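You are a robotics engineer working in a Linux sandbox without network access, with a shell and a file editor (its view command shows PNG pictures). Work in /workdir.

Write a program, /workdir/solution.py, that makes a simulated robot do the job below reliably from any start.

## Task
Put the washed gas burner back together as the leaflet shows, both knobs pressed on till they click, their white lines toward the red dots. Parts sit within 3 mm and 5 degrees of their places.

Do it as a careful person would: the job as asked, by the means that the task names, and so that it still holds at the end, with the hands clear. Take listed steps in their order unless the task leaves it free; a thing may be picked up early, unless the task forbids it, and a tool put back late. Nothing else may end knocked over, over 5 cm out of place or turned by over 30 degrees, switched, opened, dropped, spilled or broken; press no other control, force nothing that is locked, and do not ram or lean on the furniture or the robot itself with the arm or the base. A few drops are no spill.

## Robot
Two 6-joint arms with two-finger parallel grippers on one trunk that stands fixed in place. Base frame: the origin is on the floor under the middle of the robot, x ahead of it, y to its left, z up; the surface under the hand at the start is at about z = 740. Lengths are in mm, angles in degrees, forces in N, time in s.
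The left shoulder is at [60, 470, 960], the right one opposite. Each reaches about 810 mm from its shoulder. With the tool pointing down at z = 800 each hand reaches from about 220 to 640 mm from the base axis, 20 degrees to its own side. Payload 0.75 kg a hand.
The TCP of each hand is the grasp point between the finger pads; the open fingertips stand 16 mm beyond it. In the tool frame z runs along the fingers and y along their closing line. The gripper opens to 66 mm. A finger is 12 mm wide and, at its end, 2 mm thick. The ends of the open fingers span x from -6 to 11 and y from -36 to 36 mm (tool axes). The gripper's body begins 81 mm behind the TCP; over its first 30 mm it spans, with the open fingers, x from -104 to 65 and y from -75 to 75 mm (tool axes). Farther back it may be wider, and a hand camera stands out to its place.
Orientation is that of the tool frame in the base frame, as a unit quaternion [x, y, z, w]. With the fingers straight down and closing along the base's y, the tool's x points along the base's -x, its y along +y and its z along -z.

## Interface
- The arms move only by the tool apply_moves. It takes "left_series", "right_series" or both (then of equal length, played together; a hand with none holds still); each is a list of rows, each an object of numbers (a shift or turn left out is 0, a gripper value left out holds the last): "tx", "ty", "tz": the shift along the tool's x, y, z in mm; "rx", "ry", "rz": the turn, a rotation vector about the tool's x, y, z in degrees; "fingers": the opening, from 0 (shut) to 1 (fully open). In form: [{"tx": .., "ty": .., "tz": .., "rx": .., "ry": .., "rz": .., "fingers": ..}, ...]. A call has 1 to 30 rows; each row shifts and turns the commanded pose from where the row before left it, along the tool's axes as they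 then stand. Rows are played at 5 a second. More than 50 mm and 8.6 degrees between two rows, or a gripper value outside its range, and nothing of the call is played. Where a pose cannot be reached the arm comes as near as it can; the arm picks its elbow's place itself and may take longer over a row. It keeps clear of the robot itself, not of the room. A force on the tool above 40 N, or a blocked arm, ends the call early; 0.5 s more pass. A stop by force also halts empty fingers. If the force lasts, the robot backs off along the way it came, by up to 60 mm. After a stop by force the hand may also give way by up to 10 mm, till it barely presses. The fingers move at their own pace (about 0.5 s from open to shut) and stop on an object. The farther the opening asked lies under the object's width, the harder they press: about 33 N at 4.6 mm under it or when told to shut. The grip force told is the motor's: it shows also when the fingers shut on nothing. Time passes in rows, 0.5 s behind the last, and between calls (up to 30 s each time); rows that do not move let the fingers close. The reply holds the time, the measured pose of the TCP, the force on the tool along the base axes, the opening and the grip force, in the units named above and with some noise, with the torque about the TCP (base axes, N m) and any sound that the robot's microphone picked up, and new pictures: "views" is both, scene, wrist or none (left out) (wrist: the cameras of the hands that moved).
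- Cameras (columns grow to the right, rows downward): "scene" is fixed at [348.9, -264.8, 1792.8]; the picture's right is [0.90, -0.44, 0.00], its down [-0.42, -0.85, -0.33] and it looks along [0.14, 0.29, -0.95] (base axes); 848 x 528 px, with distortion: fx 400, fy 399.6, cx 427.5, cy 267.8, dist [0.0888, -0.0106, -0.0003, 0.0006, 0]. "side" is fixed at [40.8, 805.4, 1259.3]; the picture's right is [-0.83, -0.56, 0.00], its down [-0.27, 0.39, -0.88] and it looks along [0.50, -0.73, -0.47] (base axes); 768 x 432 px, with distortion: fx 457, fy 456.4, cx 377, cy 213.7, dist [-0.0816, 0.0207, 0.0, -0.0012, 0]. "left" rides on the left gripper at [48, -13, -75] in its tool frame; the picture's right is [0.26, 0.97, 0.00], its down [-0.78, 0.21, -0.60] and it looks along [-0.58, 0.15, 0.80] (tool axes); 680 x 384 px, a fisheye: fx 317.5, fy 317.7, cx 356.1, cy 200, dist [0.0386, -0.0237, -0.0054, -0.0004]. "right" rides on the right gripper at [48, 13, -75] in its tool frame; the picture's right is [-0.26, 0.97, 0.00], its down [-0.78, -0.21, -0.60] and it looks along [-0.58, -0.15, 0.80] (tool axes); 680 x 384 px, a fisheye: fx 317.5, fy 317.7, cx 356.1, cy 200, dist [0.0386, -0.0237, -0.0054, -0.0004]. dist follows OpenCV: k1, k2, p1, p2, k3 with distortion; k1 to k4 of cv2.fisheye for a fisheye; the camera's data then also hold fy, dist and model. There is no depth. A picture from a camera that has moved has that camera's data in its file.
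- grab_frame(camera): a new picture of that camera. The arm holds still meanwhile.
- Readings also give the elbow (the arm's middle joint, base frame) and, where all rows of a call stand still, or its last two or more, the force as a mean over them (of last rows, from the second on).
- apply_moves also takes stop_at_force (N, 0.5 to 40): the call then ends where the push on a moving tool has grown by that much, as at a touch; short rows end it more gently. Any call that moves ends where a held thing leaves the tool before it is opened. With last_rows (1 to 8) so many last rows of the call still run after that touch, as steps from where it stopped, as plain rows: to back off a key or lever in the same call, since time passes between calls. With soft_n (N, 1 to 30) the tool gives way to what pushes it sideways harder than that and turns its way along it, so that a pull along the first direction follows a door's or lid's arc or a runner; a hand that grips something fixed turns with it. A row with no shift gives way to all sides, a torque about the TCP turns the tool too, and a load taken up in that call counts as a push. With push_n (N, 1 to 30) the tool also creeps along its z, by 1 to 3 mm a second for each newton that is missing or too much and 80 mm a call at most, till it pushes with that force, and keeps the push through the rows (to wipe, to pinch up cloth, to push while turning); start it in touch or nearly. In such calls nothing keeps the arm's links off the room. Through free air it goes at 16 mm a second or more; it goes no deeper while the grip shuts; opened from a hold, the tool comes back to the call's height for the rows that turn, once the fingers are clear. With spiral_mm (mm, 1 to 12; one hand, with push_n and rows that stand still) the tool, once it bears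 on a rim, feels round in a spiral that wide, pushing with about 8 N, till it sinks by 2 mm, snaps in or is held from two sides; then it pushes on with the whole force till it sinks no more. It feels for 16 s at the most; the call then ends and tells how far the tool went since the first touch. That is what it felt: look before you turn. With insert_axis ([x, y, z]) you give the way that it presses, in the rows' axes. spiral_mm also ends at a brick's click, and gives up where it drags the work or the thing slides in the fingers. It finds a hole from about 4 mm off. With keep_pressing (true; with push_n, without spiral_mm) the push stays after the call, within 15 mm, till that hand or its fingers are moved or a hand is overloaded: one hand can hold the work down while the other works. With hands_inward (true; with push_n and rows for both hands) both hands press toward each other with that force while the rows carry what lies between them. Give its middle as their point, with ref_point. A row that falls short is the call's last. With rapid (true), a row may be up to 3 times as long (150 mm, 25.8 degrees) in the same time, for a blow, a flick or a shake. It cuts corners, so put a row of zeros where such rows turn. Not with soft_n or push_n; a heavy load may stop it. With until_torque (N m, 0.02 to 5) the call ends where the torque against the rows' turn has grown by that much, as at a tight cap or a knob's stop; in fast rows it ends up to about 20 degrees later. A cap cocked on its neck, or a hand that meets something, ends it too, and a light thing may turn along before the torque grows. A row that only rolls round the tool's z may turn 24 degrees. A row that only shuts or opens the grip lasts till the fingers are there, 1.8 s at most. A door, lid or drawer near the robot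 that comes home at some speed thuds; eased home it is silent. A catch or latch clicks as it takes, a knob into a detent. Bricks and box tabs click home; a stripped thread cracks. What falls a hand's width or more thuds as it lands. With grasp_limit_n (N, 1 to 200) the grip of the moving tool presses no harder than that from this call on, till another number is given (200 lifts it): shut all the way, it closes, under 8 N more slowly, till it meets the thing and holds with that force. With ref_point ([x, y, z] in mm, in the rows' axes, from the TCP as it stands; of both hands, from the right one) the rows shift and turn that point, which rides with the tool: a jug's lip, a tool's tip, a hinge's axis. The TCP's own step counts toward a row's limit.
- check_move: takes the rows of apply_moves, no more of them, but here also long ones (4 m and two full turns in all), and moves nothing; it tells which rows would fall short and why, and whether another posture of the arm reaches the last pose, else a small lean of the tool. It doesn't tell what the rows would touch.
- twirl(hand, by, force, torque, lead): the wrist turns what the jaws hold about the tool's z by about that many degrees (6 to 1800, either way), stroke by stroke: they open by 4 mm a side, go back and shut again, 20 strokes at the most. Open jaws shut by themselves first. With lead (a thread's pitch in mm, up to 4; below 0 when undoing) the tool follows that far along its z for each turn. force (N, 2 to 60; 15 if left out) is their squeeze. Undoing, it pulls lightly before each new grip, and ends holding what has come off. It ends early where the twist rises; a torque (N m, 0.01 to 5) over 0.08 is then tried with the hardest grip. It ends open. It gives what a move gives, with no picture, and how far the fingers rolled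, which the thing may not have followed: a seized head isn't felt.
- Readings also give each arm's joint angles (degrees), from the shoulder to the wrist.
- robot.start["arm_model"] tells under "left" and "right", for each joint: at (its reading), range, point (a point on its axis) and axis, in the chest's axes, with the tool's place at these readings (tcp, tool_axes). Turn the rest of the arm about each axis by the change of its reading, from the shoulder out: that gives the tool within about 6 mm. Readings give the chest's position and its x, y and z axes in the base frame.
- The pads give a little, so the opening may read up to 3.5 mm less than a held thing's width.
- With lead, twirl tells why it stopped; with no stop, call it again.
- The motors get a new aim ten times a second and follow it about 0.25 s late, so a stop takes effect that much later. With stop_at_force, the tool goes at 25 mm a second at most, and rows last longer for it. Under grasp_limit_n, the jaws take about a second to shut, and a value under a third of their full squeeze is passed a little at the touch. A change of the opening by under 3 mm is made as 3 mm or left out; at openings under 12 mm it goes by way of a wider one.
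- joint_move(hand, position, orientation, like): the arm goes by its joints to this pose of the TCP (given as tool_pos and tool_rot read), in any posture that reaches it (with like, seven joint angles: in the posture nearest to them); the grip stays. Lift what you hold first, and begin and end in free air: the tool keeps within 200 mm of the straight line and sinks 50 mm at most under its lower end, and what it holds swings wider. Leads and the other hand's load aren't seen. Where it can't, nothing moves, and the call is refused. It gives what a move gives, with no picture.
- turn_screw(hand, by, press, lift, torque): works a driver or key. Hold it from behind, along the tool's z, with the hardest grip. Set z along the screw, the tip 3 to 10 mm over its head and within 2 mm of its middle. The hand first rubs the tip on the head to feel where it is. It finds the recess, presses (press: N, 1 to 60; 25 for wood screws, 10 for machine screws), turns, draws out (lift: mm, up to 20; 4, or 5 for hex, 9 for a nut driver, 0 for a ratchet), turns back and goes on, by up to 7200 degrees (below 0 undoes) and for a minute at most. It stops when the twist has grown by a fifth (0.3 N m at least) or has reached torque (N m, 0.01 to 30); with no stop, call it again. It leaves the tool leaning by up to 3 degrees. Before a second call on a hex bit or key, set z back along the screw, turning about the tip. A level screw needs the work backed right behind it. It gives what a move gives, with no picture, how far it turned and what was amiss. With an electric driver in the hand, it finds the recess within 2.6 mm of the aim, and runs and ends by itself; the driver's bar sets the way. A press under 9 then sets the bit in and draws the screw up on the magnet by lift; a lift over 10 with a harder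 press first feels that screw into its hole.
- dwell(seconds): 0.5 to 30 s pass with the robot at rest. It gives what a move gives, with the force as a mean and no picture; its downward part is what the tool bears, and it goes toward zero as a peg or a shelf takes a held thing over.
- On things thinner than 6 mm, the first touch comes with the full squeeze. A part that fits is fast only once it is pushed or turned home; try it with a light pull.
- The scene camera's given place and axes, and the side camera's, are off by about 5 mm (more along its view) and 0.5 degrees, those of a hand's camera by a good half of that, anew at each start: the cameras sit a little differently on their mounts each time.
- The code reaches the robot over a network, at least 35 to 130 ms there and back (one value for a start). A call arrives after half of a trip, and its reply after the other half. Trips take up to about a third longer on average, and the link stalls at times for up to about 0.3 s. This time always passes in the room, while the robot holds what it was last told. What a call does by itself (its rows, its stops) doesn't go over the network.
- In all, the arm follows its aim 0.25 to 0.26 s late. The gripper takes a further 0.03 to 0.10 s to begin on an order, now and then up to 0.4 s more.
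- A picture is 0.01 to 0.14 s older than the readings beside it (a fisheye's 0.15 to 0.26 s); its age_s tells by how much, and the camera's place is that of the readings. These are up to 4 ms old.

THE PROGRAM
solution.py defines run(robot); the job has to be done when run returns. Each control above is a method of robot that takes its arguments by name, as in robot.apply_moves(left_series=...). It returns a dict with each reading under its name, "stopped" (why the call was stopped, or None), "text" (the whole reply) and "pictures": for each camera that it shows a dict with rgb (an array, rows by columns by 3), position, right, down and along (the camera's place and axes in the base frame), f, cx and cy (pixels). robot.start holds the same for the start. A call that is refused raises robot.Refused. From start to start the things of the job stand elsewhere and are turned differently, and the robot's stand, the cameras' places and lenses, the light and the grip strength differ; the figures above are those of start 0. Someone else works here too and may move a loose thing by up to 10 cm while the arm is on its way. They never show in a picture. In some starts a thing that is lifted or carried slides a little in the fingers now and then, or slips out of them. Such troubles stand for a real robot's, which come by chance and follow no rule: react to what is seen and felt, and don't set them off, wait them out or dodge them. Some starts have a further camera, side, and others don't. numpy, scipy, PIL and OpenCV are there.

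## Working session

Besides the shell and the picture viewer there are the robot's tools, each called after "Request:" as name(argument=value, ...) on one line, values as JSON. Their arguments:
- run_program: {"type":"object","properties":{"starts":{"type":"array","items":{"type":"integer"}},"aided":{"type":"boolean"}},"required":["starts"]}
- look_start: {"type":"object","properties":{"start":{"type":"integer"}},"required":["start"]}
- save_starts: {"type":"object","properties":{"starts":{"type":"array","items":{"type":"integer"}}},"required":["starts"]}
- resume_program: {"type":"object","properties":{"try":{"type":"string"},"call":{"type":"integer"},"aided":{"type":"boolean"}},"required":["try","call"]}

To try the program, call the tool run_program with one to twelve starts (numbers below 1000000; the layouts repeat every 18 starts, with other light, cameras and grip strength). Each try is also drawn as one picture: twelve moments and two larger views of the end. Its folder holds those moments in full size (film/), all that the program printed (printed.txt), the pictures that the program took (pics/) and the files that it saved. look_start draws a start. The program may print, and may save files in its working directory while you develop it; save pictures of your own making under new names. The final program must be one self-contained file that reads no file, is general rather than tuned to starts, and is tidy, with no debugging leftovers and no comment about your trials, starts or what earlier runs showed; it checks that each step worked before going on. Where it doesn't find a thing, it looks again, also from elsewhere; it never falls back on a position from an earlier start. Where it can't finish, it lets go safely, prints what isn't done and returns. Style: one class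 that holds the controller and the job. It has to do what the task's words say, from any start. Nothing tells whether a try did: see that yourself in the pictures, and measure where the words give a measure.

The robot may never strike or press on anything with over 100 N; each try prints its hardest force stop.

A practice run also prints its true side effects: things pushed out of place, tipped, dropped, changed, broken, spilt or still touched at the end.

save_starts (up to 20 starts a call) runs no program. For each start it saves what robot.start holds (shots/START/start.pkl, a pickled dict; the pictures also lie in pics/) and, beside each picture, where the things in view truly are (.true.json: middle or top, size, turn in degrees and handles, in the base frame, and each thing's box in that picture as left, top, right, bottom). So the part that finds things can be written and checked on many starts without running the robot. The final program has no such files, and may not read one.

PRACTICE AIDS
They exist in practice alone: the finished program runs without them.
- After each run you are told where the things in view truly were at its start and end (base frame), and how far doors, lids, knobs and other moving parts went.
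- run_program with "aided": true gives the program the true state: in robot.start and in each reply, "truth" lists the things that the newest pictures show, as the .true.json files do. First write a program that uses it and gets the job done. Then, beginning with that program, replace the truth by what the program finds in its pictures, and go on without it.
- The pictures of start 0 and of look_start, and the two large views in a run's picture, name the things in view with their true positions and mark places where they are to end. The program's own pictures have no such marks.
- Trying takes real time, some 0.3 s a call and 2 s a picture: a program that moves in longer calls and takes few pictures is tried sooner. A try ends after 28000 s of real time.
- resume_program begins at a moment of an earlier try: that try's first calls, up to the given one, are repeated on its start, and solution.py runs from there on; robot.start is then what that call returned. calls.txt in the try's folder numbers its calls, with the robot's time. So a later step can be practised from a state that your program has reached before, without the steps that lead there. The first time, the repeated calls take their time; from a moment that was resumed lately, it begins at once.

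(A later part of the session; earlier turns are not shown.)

```bash
cd /workdir && ls && wc -l src/*.py solution.py
```

```text
dev
pics
runs
shots
solution.py
src
src_v5
src_v6
src_v7
src_v8
src_v9
start0
v
   197 src/a_geometry.py
   217 src/b_shapes.py
   330 src/c_vision.py
  1057 src/d_job.py
     2 src/e_run.py
  1922 solution.py
  3725 total
```

```bash
cd /workdir && cat src/d_job.py
```

```text
# -------------------------------------------------------------------------------------------- job

ROW = ('tx', 'ty', 'tz', 'rx', 'ry', 'rz')
FULL_OPENING = 66.0
DOWN = np.array([0, 0, -1.0])
STRIDE = 3.0           # one step of a slow approach
HOVER = 16             # the gap under a part at the last look before it goes in
REGRASP = 4.0          # what one more grasp costs in a plan
SLANTS = [(0.45, 0.55, 0.7), (0.1, 0.75, 0.65), (0.7, 0.3, 0.65)]   # ways to look at a part
MEETING = shift(380, 0, 1070)   # where a part goes from hand to hand
WORK_WIDTH = 560       # things farther than this to the base's side are someone else's
STANDOFF = 80          # how far from their grasps the hands start and end that
SIDES = {'left': 1, 'right': -1}
PARKED = {'left': shift(290, 620, 1010) @ pointing(30, 0),
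          'right': shift(290, -620, 1010) @ pointing(-30, 0)}

# What is calibrated: for each arm six joint offsets and the twist of its camera, then the base.
ARM_SIGMAS = [1, 1, 1, 3, 3, 3, 2.5, 2.5, 4, 0.35, 0.35, 0.35]
BASE_SIGMAS = [25, 25, 0.7, 5]
VIEW_SIGMAS = [0.3, 0.3, 0.3, 0.08, 0.08, 0.08]   # what is left unexplained in each picture

BODY_POINTS = cloud(BASE_BODY + GAS_INLET, 10)
BASE_POINTS = np.vstack([cloud(BASE, 5), BODY_POINTS[BODY_POINTS[:, 2] > -45]])
RIM_POINTS, HOLDER_POINTS = cloud(TRAY_RIM, 4), cloud(HOLDER)
LEAFLET_POINTS, STAND_POINTS = cloud(LEAFLET, 20), cloud(ROBOT_STAND, 20)

# The leaflet's order: each kind of part with its seat in the base's axes.
STEPS = [(BOWL, np.eye(4)), *((TUBE, at) for at in NOZZLES), (HEAD, shift(0, 0, 12)),
         (RING, shift(0, 0, 47.3)), (CROWN, shift(0, 0, 47.3)), (CAP, shift(0, 0, 66)),
         *((PRONG, at) for at in SOCKETS), *((KNOB, at) for at in SPINDLES)]

# Each kind, how many there are, and the tray (left or right) about which they are sought first.
STOCK = [(BOWL, 1, 0), (HEAD, 1, 0), (TUBE, 2, 0), (KNOB, 2, 0),
         (PRONG, 4, 1), (RING, 1, 1), (CROWN, 1, 1), (CAP, 1, 1)]


class Setback(Exception):
    """A step did not work out."""
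    weight = 1


class Halt(Setback):
    """An arm was stopped on its way."""


class DeadEnd(Setback):
    """Trying once more is not likely to help."""
    weight = 4


class BurnerJob:
    """Calibrates both arms on the burner's base, then fits the parts one by one."""

    def __init__(self, robot):
        self.robot = robot
        self.arms = [self._new_arm(index, name) for index, name in enumerate(SIDES)]
        self.pass_tables, self.done, self.flaws = {}, 0, []
        self._forget()

    def _new_arm(self, index, name):
        start, first = self.robot.start, 12 * index
        arm = Record(index=index, name=name, joint_slots=np.s_[first:first + 6],
                     camera_slots=np.s_[first + 6:first + 12], bias=np.zeros(6), held=None,
                     adrift=False)
        self._read(arm, start)
        arm.command = arm.joints
        arm.mount = between(forward(name, arm.joints), camera_pose(start['pictures'][name]))
        return arm

    def _forget(self):
        """Starts over with no calibration and nothing found."""
        self.state = np.r_[np.zeros(24), 500, 0, PLATE, 0]
        self.cov = np.diag(np.array(2 * ARM_SIGMAS + BASE_SIGMAS, float) ** 2)
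        self.prior, self.views, self.scene_fix = None, [], np.eye(4)
        self.trays, self.leaflet, self.parts = [], None, []

    # ---------------------------------------------------------------------------------- the robot

    @staticmethod
    def _read(arm, reply):
        """Takes over the readings; the joint angles are sharpened by the tool's finer one."""
        arm.angles = list(reply[arm.name + '_joint angles'])
        joints = np.delete(arm.angles, 2) * JOINT_SIGNS[arm.name]
        rates = jacobian(arm.name, joints)
        miss = reply[arm.name + '_tool_pos'] - forward(arm.name, joints)[:3, 3]
        arm.joints = joints + rates.T @ np.linalg.solve(rates @ rates.T + 6 * np.eye(3), miss)
        arm.opening = reply[arm.name + '_opening']
        arm.push = reply[arm.name + '_contact_force'][2]

    def _tool(self, arm, joints=None):
        joints = arm.joints if joints is None else joints
        return forward(arm.name, joints + self.state[arm.joint_slots])

    def _joints(self, arm, tool):
        return backward(arm.name, tool) - self.state[arm.joint_slots]

    def _mount(self, arm):
        return arm.mount @ twist(self.state[arm.camera_slots])

    def _miss(self, arm, goal, point):
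        """How far a point that rides with the tool is from where the tool's goal puts it."""
        return (goal - self._tool(arm))[:3] @ np.r_[point, 1]

    def _play(self, arm, commands, opening=None, rest=1):
        """Sends the arm through these joint commands and minds what it holds."""
        path = [arm.command]
        for command in commands:
            step = untwist(between(*forward(arm.name, np.array([path[-1], command]))))
            pieces = int(max(np.linalg.norm(step[:3]) / 46, np.linalg.norm(step[3:]) / 8)) + 1
            path += list(np.linspace(path[-1], command, pieces + 1)[1:])
        poses = forward(arm.name, np.array(path + [path[-1]] * rest))
        rows = [dict(zip(ROW, step)) for step in untwist(between(poses[:-1], poses[1:])).tolist()]
        if opening is not None:
            rows[len(commands) // 3]['fingers'] = float(np.clip(opening / FULL_OPENING, 0, 1))
        for first in range(0, len(rows), 30):
            try:
                reply = self.robot.apply_moves(**{arm.name + '_series': rows[first:first + 30]})
            except self.robot.Refused as refusal:
                arm.command, arm.adrift = arm.joints, True
                raise Setback(f'a move of the {arm.name} arm was refused ({refusal})') from None
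            self._read(arm, reply)
            halted = reply['stopped'] or 'out of reach' in reply['text']
            arm.command, arm.adrift = arm.joints if halted else path[-1], arm.adrift or halted
            self._mind_load(arm, reply)
            if halted:
                short = untwist(between(forward(arm.name, arm.joints), poses[-1]))
                if reply['stopped'] or (np.abs(short) > (25, 25, 25, 6, 6, 6)).any():
                    raise Halt(f'the {arm.name} arm was halted ({reply["stopped"] or "reach"})')
                break

    def _mind_load(self, arm, reply):
        part = arm.held
        if part:
            part.pose = self._tool(arm) @ part.grip
            part.clicked |= part.kind is KNOB and 'snap' in reply['text']
            if arm.opening < 0.4 * part.hold.width or 'left the tool' in (reply['stopped'] or ''):
                arm.held, part.dropped, part.known = None, True, False
                part.pose = self._grounded(part.kind, part.pose)
                raise Setback(f'the {part.kind.name} slipped out of the hand')

    def _follow(self, arm, path, opening=None):
        """Moves along a path of joint angles, each command led ahead by the joint's lag.

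        What is left of the lag at the end goes into the arm's bias for the next moves.
        """
        path = np.vstack([arm.joints, path])
        steps = untwist(between(*(forward(arm.name, ends) for ends in (path[:-1], path[1:]))))
        length = np.r_[0, np.cumsum(np.maximum(np.linalg.norm(steps[:, :3], axis=1) / 36,
                                               np.linalg.norm(steps[:, 3:], axis=1) / 7) + 1e-9)]
        eased = 1 - np.cos(np.linspace(0, np.pi, int(1.57 * length[-1] + 0.8) + 2))
        path = np.array([np.interp(eased / 2 * length[-1], length, q) for q in path.T]).T
        sags, plays = lags(arm.name, path)
        lead, way, turned_at, commands = arm.command - path[0] - sags[0], np.zeros(6), path[0], []
        for k in range(1, len(path)):
            ahead = path[min(k + 2, len(path) - 1)] - path[k - 1]
            turning = (np.abs(ahead) > 0.025) & (np.sign(ahead) != way)
            turned_at = np.where(turning, path[k - 1], turned_at)
            way = np.where(turning, np.sign(ahead), way)
            lead = np.where(way, arm.bias + way * plays[k], lead)
            commands += [path[n] + sags[n] + lead for n in range(k - (k == 1), k + 1)]
        self._play(arm, commands, opening)
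        say('   move', arm.name, len(commands), 'miss', (self._tool(arm) - self._tool(arm, path[-1]))[:3, 3], 'dq', arm.joints - path[-1], 'mid', arm.bias)  #D
        if arm.adrift:
            self._command(arm, commands[-1])
        else:
            slid = (arm.joints - turned_at) * way > 0.3
            arm.bias = arm.bias + 0.4 * slid * np.clip(path[-1] - arm.joints, -0.6, 0.6)

    def _command(self, arm, joints):
        """Sets the command outright, which makes it known exactly again."""
        goal = forward(arm.name, joints)
        spin = Rotation.from_matrix(goal[:3, :3]).as_quat()
        try:
            reply = self.robot.joint_move(hand=arm.name, position=goal[:3, 3].tolist(),
                                          orientation=spin.tolist(), like=arm.angles)
        except self.robot.Refused:
            return
        self._read(arm, reply)
        arm.command, arm.adrift = arm.joints if reply['stopped'] else joints, False
        self._mind_load(arm, reply)

    def _straight(self, arm, joints, goal):
        """Joint angles along the straight way from a posture to a tool pose, within their range."""
        start = self._tool(arm, joints)
        tools = start @ twist(np.linspace(0, 1, 9)[1:, None] * untwist(between(start, goal)))
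        path = np.unwrap(np.vstack([joints, self._joints(arm, tools)]), period=360, axis=0)
        return np.clip(path, LOWEST_JOINTS - 4, HIGHEST_JOINTS + 2)

    def _move(self, arm, goal):
        self._follow(arm, self._straight(arm, arm.joints, goal)[1:])

    def _creep(self, arm, goal, point, way, force=lambda ahead: 7):
        """Moves a point that rides with the tool along a line to its goal, in corrected steps.

        It ends at a click, or where something holds it back with the force that is allowed at
        that distance from the goal. Returns the way that the point took.
        """
        tool, misses, stalled = self._tool(arm), [self._miss(arm, goal, point)], 0.0
        sag, play = lags(arm.name, arm.joints)
        pace = self._joints(arm, shift(STRIDE * way) @ tool) - arm.joints
        sense = np.sign(pace) * (np.abs(pace) > 0.04) * (0, 1, 1, 0, 0, 0)
        loose = sense * (arm.joints + sag + arm.bias - arm.command) + 0.75 * play
        command = arm.command + sense * np.maximum(loose, 0)
        for _ in range(50):
            ahead = misses[-1] @ way
            if ahead < 0.9 or arm.held and arm.held.clicked:
                break
            stride = np.clip(ahead, 1.5, STRIDE)
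            step = stride * way + 0.45 * (misses[-1] - ahead * way) * (stalled < 6)
            command = backward(arm.name, shift(step) @ forward(arm.name, command))
            try:
                self._play(arm, [command], rest=0)
            except Halt:
                stalled = np.inf
            misses.append(self._miss(arm, goal, point))
            stalled = max(stalled + stride - 1.5 * (ahead - misses[-1] @ way), 0)
            say('   creep', -misses[-1], 'stalled', float(stalled), 'push', arm.push)  #D
            limit = force(misses[-1] @ way)
            if stalled > 6 + 1.5 * limit or stalled > 2 and arm.push > limit:
                break
        return -np.array(misses)

    def _raised(self, arm, tool, height):
        """The tool pose lifted to a height, and drawn in as far as its reach then asks."""
        lifted = shift(0, 0, max(height - tool[2, 3], 0)) @ tool
        wrist = lifted[:3, 3] - HAND_LENGTH * lifted[:3, 2] - SHOULDERS[arm.name]
        excess = np.hypot(*wrist[:2]) - np.sqrt(max(597 ** 2 - wrist[2] ** 2, 0))
        return shift(*-unit(wrist[:2]) * max(excess, 0), 0) @ lifted

    def _travel(self, arm, goal, opening=None):
        """Goes up, across and down to a tool pose, high enough to clear everything."""
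        start, points = self._tool(arm), self._obstacles(arm.held)
        load = arm.held and (arm.held.grip, arm.held.kind.low, arm.held.kind.high)
        wide = max(arm.opening, opening or 0)
        best = None
        for lift in (0, 25, 50, 80, 120, 170):
            height = max(start[2, 3], goal[2, 3]) + lift
            up = self._straight(arm, arm.joints, self._raised(arm, start, height))
            down = self._straight(arm, self._joints(arm, goal), self._raised(arm, goal, height))
            across = np.linspace(up[-1], down[-1], 24)
            tools = self._tool(arm, across)
            gap = np.minimum(clearance(tools, points, 0, wide, load), self._headroom(tools, wide))
            if best is None or gap.min() > best + 3:
                best, path = gap.min(), np.vstack([up[1:], across, down[-2::-1]])
            if best > 25:
                break
        self._follow(arm, path, opening)

    def _park(self, *arms):
        """Takes the arms out of the way."""
        for arm in arms:
            goal = PARKED[arm.name]
            if np.linalg.norm((forward(arm.name, arm.joints) - goal)[:3, 3]) > 40:
                arm.adrift = arm.adrift or not arm.held
                self._travel(arm, self._tool(arm, backward(arm.name, goal)),
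                             None if arm.held else FULL_OPENING)

    def _other(self, arm):
        return self.arms[1 - arm.index]

    def _holder(self, part):
        return next((arm for arm in self.arms if arm.held is part), None)

    # ----------------------------------------------------------------------------------- the room

    @property
    def base(self):
        return shift(self.state[24:27]) @ turn('z', self.state[27])

    @property
    def holders(self):
        return [part.home for part in self.parts if part.kind is PRONG]

    def _floor(self, points):
        """The height of what lies under each point: the plate, a tray or the table."""
        heights = np.full(points.shape[:-1], TABLE)
        for pose, mesh, top in [*((tray, TRAY[0], TRAY_FLOOR) for tray in self.trays),
                                (self.base, BASE_BODY[0], PLATE)]:
            own = apply(np.linalg.inv(pose), points)[..., :2]
            inside = (own > mesh.points.min(0)[:2]) & (own < mesh.points.max(0)[:2])
            heights[inside.all(-1)] = top
        return heights + self.state[26] - PLATE

    def _grounded(self, kind, pose):
        """The pose moved up or down till the part rests on what lies under it."""
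        points = apply(pose, kind.skin.data)
        return shift(0, 0, self._floor(points.mean(0)[None])[0] - points[:, 2].min()) @ pose

    def _headroom(self, tools, opening):
        """How far the hand stays above the floor; the fingertips may come 8 mm closer."""
        corners = apply(tools, hand_corners(opening))
        heights = corners[..., 2] - self._floor(corners)
        heights[:, -4:] += 8 * (heights[:, -4:] > 0.8)
        return heights.min(1)

    def _obstacles(self, part=None, pose=None):
        """Points on all that is in the way but the part and, at a pose, what seats it there."""
< truncated lines 298-759 >
...es=poses, best=best)
        return self.pass_tables[kind.name]

    def _meeting_strain(self, arm, tools):
        """How awkward it is to hold a part for the other hand; each has to keep to its side."""
        costs = np.full(len(tools), np.inf, np.float32)
        fair = (tools[:, 1, 2] * SIDES[arm.name] < -0.35) & (tools[:, 2, 2] < 0.2)
        stages = np.array([tools[fair], self._standoff(arm, tools[fair])])
        costs[fair] = strain(self._joints(arm, stages)).max(0) / 2
        return costs

    def _plan(self, part, seat):
        """The next move on the cheapest way to a seat: to pick, put, pass or set down the part."""
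        kind, arm = part.kind, self._holder(part)
        tolls, risks = (np.repeat(column, len(kind.spins)) + part.spurned
                        for column in zip(*((hold.toll, hold.risk) for hold in kind.holds)))
        if not arm:
            poses = [part.pose, part.pose @ OTHER_END][:1 + (kind is TUBE and tilt(part.pose) > 45)]
            picking = [self._handling(part, kind.grasps, pose, 35, 3).reshape(2, -1) + risks
                       for pose in poses]
        goal = self._station(part, self.base @ seat, kind.entry + HOVER)
        rests, passing = [], np.full((1, 1), np.inf)
        for effort, bearable in enumerate((9, 9 if kind is PRONG else 35, np.inf)):
            if effort == 1 and kind is not PRONG:
                rests = self._rests(part)
            if effort == 2:
                passing = self._pass_table(kind).costs
            onward = goal.putting + tolls
            for _ in range(4 if rests else 3):
                taking = onward + risks
                passes = np.array([passing + taking[1], passing.T + taking[0]])
                options = np.array(np.broadcast_arrays(
                    goal.putting + tolls, passes.min(2) + REGRASP,
                    *(rest.putting + (rest.taking + taking).min() + REGRASP for rest in rests)))
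                onward = options.min(0)
            if arm:
                choices = options[:, arm.index, part.grasp]
                choices[0] = np.inf if self._blind(part) else choices[0]
            cost = (choices if arm else picking + onward).min()
            if cost < bearable:
                break
        else:
            raise DeadEnd(f'no grasp takes the {kind.name} to its place')
        if not arm:
            end, hand, grasp = np.unravel_index((picking + onward).argmin(), np.shape(picking))
            return Record(act=self._pick, arm=self.arms[hand], grasp=grasp, pose=poses[end],
                          cost=cost)
        choice = choices.argmin()
        if choice == 1:
            grasp, table = passes[arm.index, part.grasp].argmin(), self._pass_table(kind)
            pose = table.poses[table.best[(part.grasp, grasp)[::SIDES[arm.name]]]]
            return Record(act=self._pass, arm=self._other(arm), grasp=grasp, pose=pose, cost=cost)
        act, station = (self._set_down, rests[choice - 2]) if choice else (self._put, goal)
        return Record(act=act, arm=arm, grasp=part.grasp, pose=station.pose, cost=cost)

    def _spurn(self, part, move):
        """Makes the grasp of a move that went wrong, and those like it, dearer in later plans."""
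        grasps = part.kind.grasps.reshape(-1, 4, 4)
        apart = untwist(between(grasps[move.grasp], grasps)) / (15, 15, 15, 25, 25, 25)
        part.spurned[move.arm.index] += 4 * np.exp(-np.sum(apart ** 2, 1))

    def _choose(self, kind, seat):
        """The loose part of a kind that is left on the plate, or else the easiest to fit."""
        def cost(part):
            try:
                return self._plan(part, seat).cost
            except Setback:
                return np.inf

        loose = [part for part in self.parts if part.kind is kind and part.seat is None]
        for part in loose:
            if part.dropped:
                self._locate(part)
        loose = [part for part in loose if self._floor(part.pose[None, :3, 3]) > PLATE - 10] or loose
        return min(loose, key=cost) if len(loose) > 1 else loose[0]

    # ----------------------------------------------------------------------------------- handling

    def _close_on(self, arm, part, grasp):
        """Brings the open fingers from before a part to one of its grasps and shuts them."""
        kind = part.kind
        hold = kind.holds[grasp // len(kind.spins)]
        goal = part.pose @ kind.grasps.reshape(-1, 4, 4)[grasp]
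        self._move(arm, shift(0, 0, 2) @ goal @ shift(0, 0, 10 - hold.approach))
        miss = self._creep(arm, goal, PAD[:3, 3], goal[:3, 2])[-1] @ goal[:3, :3]
        closed = np.hypot(*miss[:2]) < 4.5 and -4.5 < miss[2] < 7
        if closed:
            self._play(arm, [], 0, rest=3)
            closed = max(hold.width - 4.5, 0.4 * hold.width) < arm.opening < hold.width + 2.5
            say('closed', arm.opening, hold.width)  #D
        if not closed:
            self._withdraw(arm, hold, hold.approach)
            raise Setback(f'the fingers did not close on the {kind.name}')
        slip = untwist(between(self._tool(arm), goal)) * (1, 0, 1, 0, 1, 0)
        part.grip = twist(slip) @ between(goal, part.pose)
        part.grasp, part.hold, part.touched, arm.held = grasp, hold, True, part

    def _withdraw(self, arm, hold, distance):
        """Eases off, opens the fingers and draws them straight back."""
        arm.held = None
        with suppress(Halt):
            self._play(arm, [arm.joints + lags(arm.name, arm.joints)[0] + arm.bias])
        self._play(arm, [], hold.opening, rest=2)
        self._move(arm, self._tool(arm) @ shift(0, 0, -distance))

    def _pick(self, part, move):
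        arm, kind = move.arm, part.kind
        row, column = divmod(move.grasp, len(kind.spins))
        hold, part.pose = kind.holds[row], move.pose
        self._park(self._other(arm))
        goal = part.pose @ kind.grasps[row, column] @ shift(0, 0, -hold.approach)
        self._travel(arm, goal, hold.opening)
        if not self._measure(part, self._look(arm)):
            raise Setback(f'the {kind.name} is no longer where it was')
        if (np.linalg.norm(untwist(between(move.pose, part.pose)).reshape(2, 3), axis=1) > 7).any():
            return
        self._close_on(arm, part, move.grasp)
        start = self._tool(arm)
        if tilt(part.pose) < 20 and (kind is PRONG or part.pose[2, 3] > PLATE - 10):
            self._creep(arm, shift(0, 0, 18) @ start, part.grip[:3, 3], -DOWN)
        self._move(arm, shift(0, 0, 35) @ start)
        self._measure_held(arm, self._look(arm))

    def _pass(self, part, move):
        taker, giver, kind = move.arm, self._other(move.arm), part.kind
        self._travel(giver, move.pose @ np.linalg.inv(part.grip))
        self._measure_held(giver, self._look(giver))
        row, column = divmod(move.grasp, len(kind.spins))
        goal, hold = part.pose @ kind.grasps[row, column], part.hold
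        self._travel(taker, self._standoff(taker, goal), kind.holds[row].opening)
        leaver = taker
        try:
            self._move(taker, goal @ shift(0, 0, -max(kind.holds[row].approach, 45)))
            picture = self._look(taker)
            mask_fingers(picture, between(self._tool(giver), picture.pose), giver.opening)
            part.pose = self._tool(giver) @ part.grip
            part.cov = spread([3, 3, 3, 2, 2, 2], shift(kind.middle))
            self._measure(part, picture)
            self._close_on(taker, part, move.grasp)
            giver.held, leaver = None, giver
            self._withdraw(giver, hold, STANDOFF)
        finally:
            self._move(leaver, self._standoff(leaver, self._tool(leaver), 10))
            self._park(leaver)
        self._measure_held(taker, self._look(taker))

    def _set_down(self, part, move):
        arm = move.arm
        self._travel(arm, shift(0, 0, HOVER) @ move.pose @ np.linalg.inv(part.grip))
        self._measure_held(arm, self._look(arm))
        goal = shift(DOWN) @ move.pose @ np.linalg.inv(part.grip)
        self._creep(arm, goal, part.grip[:3, 3], DOWN, lambda ahead: 5)
        self._withdraw(arm, part.hold, part.hold.approach)
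        self._suppose(part, move.pose)
        self._locate(part)

    def _put(self, part, move):
        """Lowers the part into its seat; where it bears on a rim, lifts it and tries close by."""
        arm, kind, planned = move.arm, part.kind, part.grip
        seat, hover, misses = between(self.base, move.pose), kind.entry + HOVER, []

        def force(ahead):
            guided = 4 < ahead < kind.guided - kind.release
            return 5.5 if not guided else 30 if kind is KNOB else 10

        self._travel(arm, shift(0, 0, hover) @ move.pose @ np.linalg.inv(part.grip))
        while not part.clicked:
            if len(misses) == 10:
                raise Setback(f'the {kind.name} does not go in')
            place = self._sight(arm) @ seat
            if np.linalg.norm(untwist(between(planned, part.grip))[3:]) > 7 or self._blind(part):
                return
            doubt = 2 * place[:2, :3] @ part.cov[:3, :3] @ place[:2, :3].T + np.eye(2)
            aim = likeliest(doubt * (1 + 0.3 * len(misses)), misses)
            goal = shift(*aim, 0) @ place @ np.linalg.inv(part.grip)
            self._move(arm, shift(0, 0, hover) @ goal)
            goal = shift(0, 0, kind.release) @ goal
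            track = self._creep(arm, goal, part.grip[:3, 3], DOWN, force)
            height = track[-1, 2] + kind.release
            say('inserted', len(misses), aim, untwist(between(place, part.pose)), part.clicked)  #D
            if part.clicked or kind is not KNOB and height < kind.guided:
                self._sight(arm)
                if part.clicked or self._sits(part, seat, kind.guided):
                    break
            misses.append(aim + track[np.argmax(track[:, 2] < track[-1, 2] + 2), :2])
            with suppress(Halt):
                self._move(arm, shift(0, 0, hover - height) @ self._tool(arm))
        self._withdraw(arm, part.hold, part.hold.approach)
        if not self._confirm(part, seat, self._look(arm)):
            raise Setback(f'the {kind.name} is not seen on its seat')

    @staticmethod
    def _blind(part):
        """Whether the part is a knob whose white line did not show at the last look."""
        return part.kind is KNOB and not part.line_seen

    def _sight(self, arm):
        """Measures the base and the held part in one picture. Returns the base's pose in it."""
        picture = self._look(arm)
        base = self._measure_base(picture)
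        self._measure_held(arm, picture)
        return self.base if base is None else base

    # -------------------------------------------------------------------------------- the whole job

    def _prepare(self):
        """Finds everything from afar, calibrates both arms, then inspects the parts from close by."""
        self._forget()
        picture = self._overview()
        self._find_base(picture)
        self._find_fixtures(picture)
        self._survey(picture)
        seen = self.base
        for arm in self.arms[::-1]:
            self._calibrate(arm)
        say('state', self.state)  #D
        fix = self.scene_fix = self.base @ np.linalg.inv(seen)
        self.trays, self.leaflet = [fix @ pose for pose in self.trays], fix @ self.leaflet
        for part in self.parts:
            part.pose, part.home = fix @ part.pose, fix @ part.home
        for part in self.parts:
            with suppress(Setback):
                if not part.inspected:
                    self._locate(part)
        checkpoint(self, 'prepared')  #D

    def _fit_part(self, kind, seat):
        """Brings a part of a kind to a seat, and starts afresh after each setback."""
        patience = 12
        while True:
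            part, move = next((arm.held for arm in self.arms if arm.held), None), None
            try:
                if part is None:
                    part = self._choose(kind, seat)
                    self._locate(part)
                    if part.touched and self._sits(part, seat, kind.guided):
                        self._confirm(part, seat)
                for moves_left in range(12, -1, -1):
                    if part.clicked and part.seat is None:
                        self._give_up_on(part, seat)
                    if part.seat is not None:
                        return
                    if not moves_left:
                        raise Setback(f'the {kind.name} keeps shifting in the hand')
                    move = self._plan(part, seat)
                    say('MOVE', kind.name, move.act.__name__, move.arm.name, move.cost, move.grasp, tilt(kind.grasps.reshape(-1, 4, 4)[move.grasp] @ turn('x', 180)), 'q', move.arm.joints)  #D
                    move.act(part, move)
            except Setback as setback:
                say('SETBACK', setback)  #D
                patience -= setback.weight
                if patience <= 0:
                    raise
                if move is not None:
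                    self._spurn(part, move)

    def _give_up_on(self, part, seat):
        """Leaves a knob as it is: once it has clicked, it can't be pulled off to try again."""
        arm = self._holder(part)
        if arm:
            self._withdraw(arm, part.hold, part.hold.approach)
        part.seat = seat
        self.flaws.append('a knob has clicked on, but it is not seen to point at its red dot')

    def _assemble(self):
        """Fits the parts in their order, then makes sure that the loose ones on top still sit."""
        for kind, seat in STEPS[self.done:]:
            self._fit_part(kind, seat)
            self.done += 1
            checkpoint(self, self.done - 1)  #D
        for part in self.parts:
            if part.kind in (CAP, PRONG):
                seat, part.seat = part.seat, None
                if not self._confirm(part, seat):
                    self._fit_part(part.kind, seat)

    def _clear_away(self):
        """Sets down whatever is still held, and takes the hands away."""
        for arm in self.arms:
            part = arm.held
            with suppress(Setback):
                if part:
                    rest = min(self._rests(part), key=lambda at: at.putting[arm.index, part.grasp])
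                    self._set_down(part, Record(arm=arm, pose=rest.pose))
        for arm in 2 * self.arms:
            with suppress(Setback):
                self._park(arm)

    def run(self):
        try:
            try:
                self._prepare()
            except Setback:
                self._prepare()
            self._assemble()
        except Setback as setback:
            left = [part.kind.name for part in self.parts if part.seat is None]
            self.flaws.append(f'{setback}; not fitted: {", ".join(left) or "any part"}')
        self._clear_away()
        print(f'Not done: {"; ".join(self.flaws)}.' if self.flaws else 'The burner is assembled.')
```

```bash
cd /workdir && sed -n 296,560p src/d_job.py
```

```text
    def _obstacles(self, part=None, pose=None):
        """Points on all that is in the way but the part and, at a pose, what seats it there."""
        others = [other for other in self.parts if other is not part]
        seats = np.vstack([apply(self.base, BASE_POINTS),
                           *(apply(holder, HOLDER_POINTS) for holder in self.holders),
                           *(apply(other.pose, other.kind.points) for other in others
                             if other.seat is not None)])
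        if pose is not None:
            gaps, _ = part.kind.skin.query(apply(np.linalg.inv(pose), seats), distance_upper_bound=6)
            seats = seats[gaps > 5]
        clouds = [STAND_POINTS, seats, *(apply(tray, RIM_POINTS) for tray in self.trays),
                  *(apply(other.pose, other.kind.points) for other in others if other.seat is None)]
        if self.leaflet is not None:
            clouds.append(apply(self.leaflet, LEAFLET_POINTS))
        return np.vstack(clouds)

    def _screens(self, thing=None):
        """The shapes that may hide a thing, or the base if no thing is named."""
        screens = [(part.kind.shape[:1], part.pose) for part in self.parts
                   if part is not thing and part.known]
        if thing is not None:
            screens += [(BASE_BODY + BASE[:5], self.base), *((HOLDER, at) for at in self.holders)]
        return screens

    # ------------------------------------------------------------------------------------ looking

    def _look(self, arm):
        shot = self.robot.grab_frame(camera=arm.name)['pictures'][arm.name]
        picture = develop(shot, self._tool(arm) @ self._mount(arm))
        mask_fingers(picture, self._mount(arm), arm.opening)
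        picture.arm, picture.joints = arm, arm.joints
        return picture

    def _overview(self):
        self._park(*self.arms)
        shot = self.robot.grab_frame(camera='scene')['pictures']['scene']
        return develop(shot, self.scene_fix @ camera_pose(shot))

    def _viewpoints(self, arm, target, distance, margin=22, aim=0):
        """Tool poses from which the hand's camera faces a point, and how awkward each is."""
        turns = np.array([pointing(yaw, lean) for yaw in range(0, 360, 20)
                          for lean in (-35, -20, -5, 10, 25, 40)])
        sights = (turns @ self._mount(arm) @ turn('x', aim))[:, :3]
        tools = shift(target - distance * sights[..., 2] - sights[..., 3]) @ turns
        costs = strain(self._joints(arm, tools))
        gaps = np.minimum(clearance(tools, self._obstacles(), 0, FULL_OPENING),
                          self._headroom(tools, FULL_OPENING))
        return tools, np.where(gaps > margin, costs, np.inf)

    def _look_at(self, part, pose, sight, wide=False):
        """A picture of a part at a pose, by the hand that best looks along a way in its axes."""
        pose, aim = pose @ shift(part.kind.middle), 12 if wide else 18
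        distance = 290 if wide else 160 + 0.6 * (part.kind.high - part.kind.low).max()
        choices = []
        for arm in self.arms:
            tools, costs = self._viewpoints(arm, pose[:3, 3], distance, aim=aim)
            sights = (between(pose, tools) @ self._mount(arm) @ turn('x', aim))[:, :3, 2]
            costs += 4 * np.linalg.norm(np.abs(sights) - sight, axis=1)
            costs += np.abs(self._joints(arm, tools) - arm.joints)[:, 5] / 150
            costs += np.linalg.norm(pose[:3, 3] - SHOULDERS[arm.name]) / 50
            choices.append((np.inf if arm.held else costs.min(), arm, tools[costs.argmin()]))
        cost, arm, tool = min(choices, key=lambda choice: choice[0])
        if cost == np.inf:
            return None
        self._park(self._other(arm))
        self._travel(arm, tool, FULL_OPENING)
        return self._look(arm)

    def _base_views(self, arm, joints):
        """The base's pose in a camera's axes, and how it changes with the calibrated values."""
        states = self.state + 1e-3 * np.vstack([np.zeros(28), np.eye(28)])
        cameras = (forward(arm.name, joints + states[:, arm.joint_slots]) @ arm.mount
                   @ twist(states[:, arm.camera_slots]))
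        views = between(cameras, shift(states[:, 24:27]) @ turn('z', states[:, 27]))
        return views[0], untwist(between(views[0], views[1:])).T / 1e-3

    def _measure_base(self, picture, search=0):
        """Measures the base in a hand's picture and refines the calibration with it.

        Returns the base's pose as this picture shows it, or None where it does not show it.
        """
        view, rates = self._base_views(picture.arm, picture.joints)
        noise = spread(VIEW_SIGMAS, np.linalg.inv(view))
        cov, start, screens = rates @ self.cov @ rates.T + noise, None, self._screens()
        if search:
            stances = shift(0, 0, self.state[26]) @ turn('z', self.state[27] + np.arange(-9, 10, 3))
            places = scan(picture, BASE, stances, self.state[24:26], (search, search), 4, 1)
            if not places:
                return None
            start = match_marks(picture, BASE, self.base, cov, places[0][1], screens)
        result = fit(picture, BASE, self.base, cov, start, screens, (3, 2, 1.5))
        say('base', picture.arm.name, result.quality, result.count, untwist(between(self.base, result.pose)))  #D
        if result.quality < 0.5 or result.count < (120 if search else 25):
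            return None
        soften = np.linalg.inv(np.eye(6) + result.info @ noise)
        seen = between(picture.pose, result.pose)
        self.views.append(Record(arm=picture.arm, joints=picture.joints, seen=seen,
                                 info=soften @ result.info, pull=soften @ result.pull))
        self._adjust()
        picture.pose = self._tool(picture.arm, picture.joints) @ self._mount(picture.arm)
        return picture.pose @ seen

    def _adjust(self):
        """Solves for the calibration that best explains all views of the base."""
        first, weight = self.prior
        for _ in range(3):
            info, pull = weight.copy(), weight @ (first - self.state)
            for view in self.views:
                expected, rates = self._base_views(view.arm, view.joints)
                info += rates.T @ view.info @ rates
                pull += rates.T @ (view.info @ untwist(between(expected, view.seen)) + view.pull)
            step = np.linalg.solve(info, pull)
            self.state = self.state + step
            if np.abs(step).max() < 0.3:
                break
        self.cov = np.linalg.inv(info)

    def _calibrate(self, arm):
        """Looks at the base from well-spread orientations of the hand."""
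        self._park(self._other(arm))
        used, good = [], 0
        for attempt in range(14):
            target = apply(self.base, np.array([(-55., 0, 0)]))[0]
            distance = (200, 250)[attempt % 2] if good else 270
            tools, costs = self._viewpoints(arm, target, distance, 25 if good > 1 else 45)
            if used:
                apart = [np.linalg.norm(untwist(between(tool, tools))[:, 3:], axis=1) for tool in used]
                costs -= np.minimum(np.min(apart, 0), 90) / 15
            if costs.min() < np.inf:
                used.append(tools[costs.argmin()])
                with suppress(Setback):
                    self._travel(arm, used[-1], FULL_OPENING)
                    good += self._measure_base(self._look(arm), 70 if good < 4 else 0) is not None
            if good == 7:
                return
        raise Setback(f'the {arm.name} camera does not find the base')

    def _adopt(self, part, result, picture):
        """Takes over a fit. A round part keeps its spin, unless it is a knob and shows its line."""
        spin = 0 if part.kind is PRONG else -heading(between(part.pose, result.pose))
        part.pose, part.cov = result.pose @ turn('z', spin), result.cov
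        if part.kind is KNOB:
            spin = read_line(picture, part.pose, self._screens(part))
            part.pose, part.line_seen = part.pose @ turn('z', spin or 0), spin is not None

    def _measure(self, part, picture):
        """Refines a resting part's pose with a picture. Returns how well it shows there, or 0."""
        cov = part.cov + spread([1.5, 1.5, 0.5, 0.2, 0.2, 1], level_axes(part.kind, part.pose))
        result = hunt(picture, part.kind.shape, part.pose, cov, self._screens(part))
        say('measure', part.kind.name, result.quality, result.count, result.pose[:3, 3], heading(result.pose), float(tilt(result.pose)), (result.pose - part.pose)[:3, 3])  #D
        if result.quality < 0.5 or result.count < 20:
            return 0
        self._adopt(part, result, picture)
        if self._blind(part) and tilt(part.pose) < 30:
            return 0
        share = result.count / len(outline(picture, part.kind.shape, part.pose).points)
        return result.quality * min(0.4 + 0.7 * share, 1)

    def _measure_held(self, arm, picture):
        """Measures how the part sits in the hand; it is taken to have slid only where it shows."""
        part, tool = arm.held, self._tool(arm)
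        kind, screens = part.kind, self._screens(part)
        pad, sway = np.linalg.inv(part.grip) @ PAD, 6 if kind in (BOWL, RING) else 1.5
        part.pose, part.cov = tool @ part.grip, spread([1, 0.7, 1, sway / 2, 1.5, sway / 2], pad)
        best = steady = fit(picture, kind.shape, part.pose, part.cov, None, screens)
        for scale in (1, 2.5):
            cov = spread([2 * scale, 0.8, 2 * scale, sway, 6 * scale, sway], pad)
            cov += spread([0, 0, 3 * scale, 0, 0, 0], np.linalg.inv(part.pose))
            slid = hunt(picture, kind.shape, part.pose, cov, screens)
            if slid.quality > best.quality + 0.1 * scale and slid.count > 0.6 * best.count:
                best = slid
            if best.quality > 0.65:
                break
        say('held', steady.quality, best.quality, best.count, untwist(between(part.pose, best.pose)), 'opening', arm.opening)  #D
        if best.quality > 0.5 and best.count > 20:
            self._adopt(part, best, picture)
            part.grip = between(tool, part.pose)
            row = part.grasp // len(kind.spins)
            likeness = (part.grip @ kind.grasps[row])[:, :3, :3].trace(0, 1, 2)
            part.grasp = row * len(kind.spins) + likeness.argmax()

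    def _measure_placed(self, part, seat, picture):
        """Measures a part that was let go on its seat. Returns whether the picture shows it."""
        kind = part.kind
        self._measure_base(picture)
        place, screens = self.base @ seat, self._screens(part)
        if kind is not PRONG:
            place = place @ turn('z', heading(between(place, part.pose)))
        play = spread([0.8, 0.8, 0.6, 1.5, 2.5, 1] if kind is PRONG else [1, 1, 0.7, 1, 1, 1])
        part.pose, part.cov = place @ shift(0, 0, 1.5), spread([4, 4, 5, 5, 5, 5])
        best = steady = hunt(picture, kind.shape, place, play, screens)
        astray = hunt(picture, kind.shape, part.pose, part.cov, screens)
        if astray.quality > best.quality + 0.15 and astray.count > 0.6 * best.count:
            best = astray
        say('placed', kind.name, steady.quality, best.quality, best.count, untwist(between(place, best.pose)))  #D
        shown = best.quality > 0.55 and best.count > 20
        if shown:
            self._adopt(part, best, picture)
        return shown

    def _sits(self, part, seat, slack=3.5):
        """Whether the part, as last measured, is on its seat; one that is cocked stands proud."""
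        off, points = between(self.base @ seat, part.pose), part.kind.points
        rise = (apply(off, points) - points)[:, 2].max()
        say('sits', float(rise), off[:3, 3], float(tilt(off)), heading(off))  #D
        return (rise < slack and np.hypot(*off[:2, 3]) < 6 and tilt(off) < 2.5 + slack
                and (part.kind not in KEYED or abs(heading(off)) < 1 + slack)
                and (part.kind is not KNOB or part.line_seen and part.clicked))

    def _confirm(self, part, seat, picture=None):
        """Whether a part that was let go sits; where a picture leaves doubt, it looks again."""
        views = (self._look_at(part, self.base @ seat, sight) for sight in SLANTS)
        for picture in filter(None, chain([picture], views)):
            if self._measure_placed(part, seat, picture) and self._sits(part, seat):
                part.seat = seat
                return True
        return False

    # ------------------------------------------------------------------------------------ finding

    def _find_base(self, picture):
        stances = shift(0, 0, PLATE) @ turn('z', np.arange(-20, 21, 5))
        _, pose = scan(picture, BASE, stances, (500, 0), (220, 280), 4, 1)[0]
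        pose = fit(picture, BASE, pose, spread([5, 5, 0.01, 0.01, 0.01, 4]), reaches=(3, 2, 1.5)).pose
        self.state[24:] = *pose[:3, 3], heading(pose)
        self.prior = self.state.copy(), np.linalg.inv(self.cov)

    def _find_fixtures(self, picture):
        x, y = self.state[24:26]
        stances = shift(0, 0, TABLE) @ turn('z', np.arange(-15, 16, 3))
        self.trays = []
        for side in (1, -1):
            _, pose = scan(picture, TRAY, stances, (x - 20, y + side * 310), (130, 120), 5, 1)[0]
            self.trays.append(fit(picture, TRAY, pose, spread([8, 8, 0.1, 0.1, 0.1, 2]),
                                  others=[(BASE_BODY, self.base)]).pose)
        stances = shift(0, 0, TABLE + 2) @ turn('z', np.arange(-24, 25, 3))
        merit, pose = scan(picture, LEAFLET, stances, (x + 230, y), (80, 200), 8, 1)[0]
        self.leaflet = pose if merit > 0.4 else shift(x + 190, y, TABLE)

    def _sightings(self, part, picture, centre, extent, count):
        """Likely poses of a part within a rectangle, best first; known things are passed over."""
        kind, places = part.kind, []
        for other in self.parts:
            if other.known and other is not part:
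                picture = without(picture, apply(other.pose, other.kind.points))
        for level in (TRAY_FLOOR, PLATE)[:1 + part.dropped]:
            for stances in [kind.upright, *kind.fallen * part.dropped]:
                shape = kind.marks if stances is kind.upright else kind.shape
                found = scan(picture, shape, shift(0, 0, level) @ stances, centre, extent, 3, 9)
                places += [(merit, level, pose) for merit, pose in found]
        poses = [self._grounded(kind, pose)
                 for _, level, pose in sorted(places, key=lambda place: -place[0])
                 if abs(self._floor(middle(kind, pose)[None])[0] - level) < 10
                 and self._vacant(part, pose)]
        return poses[:count]

    def _vacant(self, part, pose):
        """Whether a part could be at a pose, as nothing else is known to be there."""
        taken = [(apply(self.base, GAS_INLET[0].points).mean(0), 45),
                 *((middle(other.kind, other.pose), 15)
                   for other in self.parts if other is not part and other.known)]
        spot = middle(part.kind, pose)
        return (abs(spot[1] - self.state[25]) < WORK_WIDTH
                and all(np.linalg.norm((spot - at)[:2]) > room for at, room in taken))
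```

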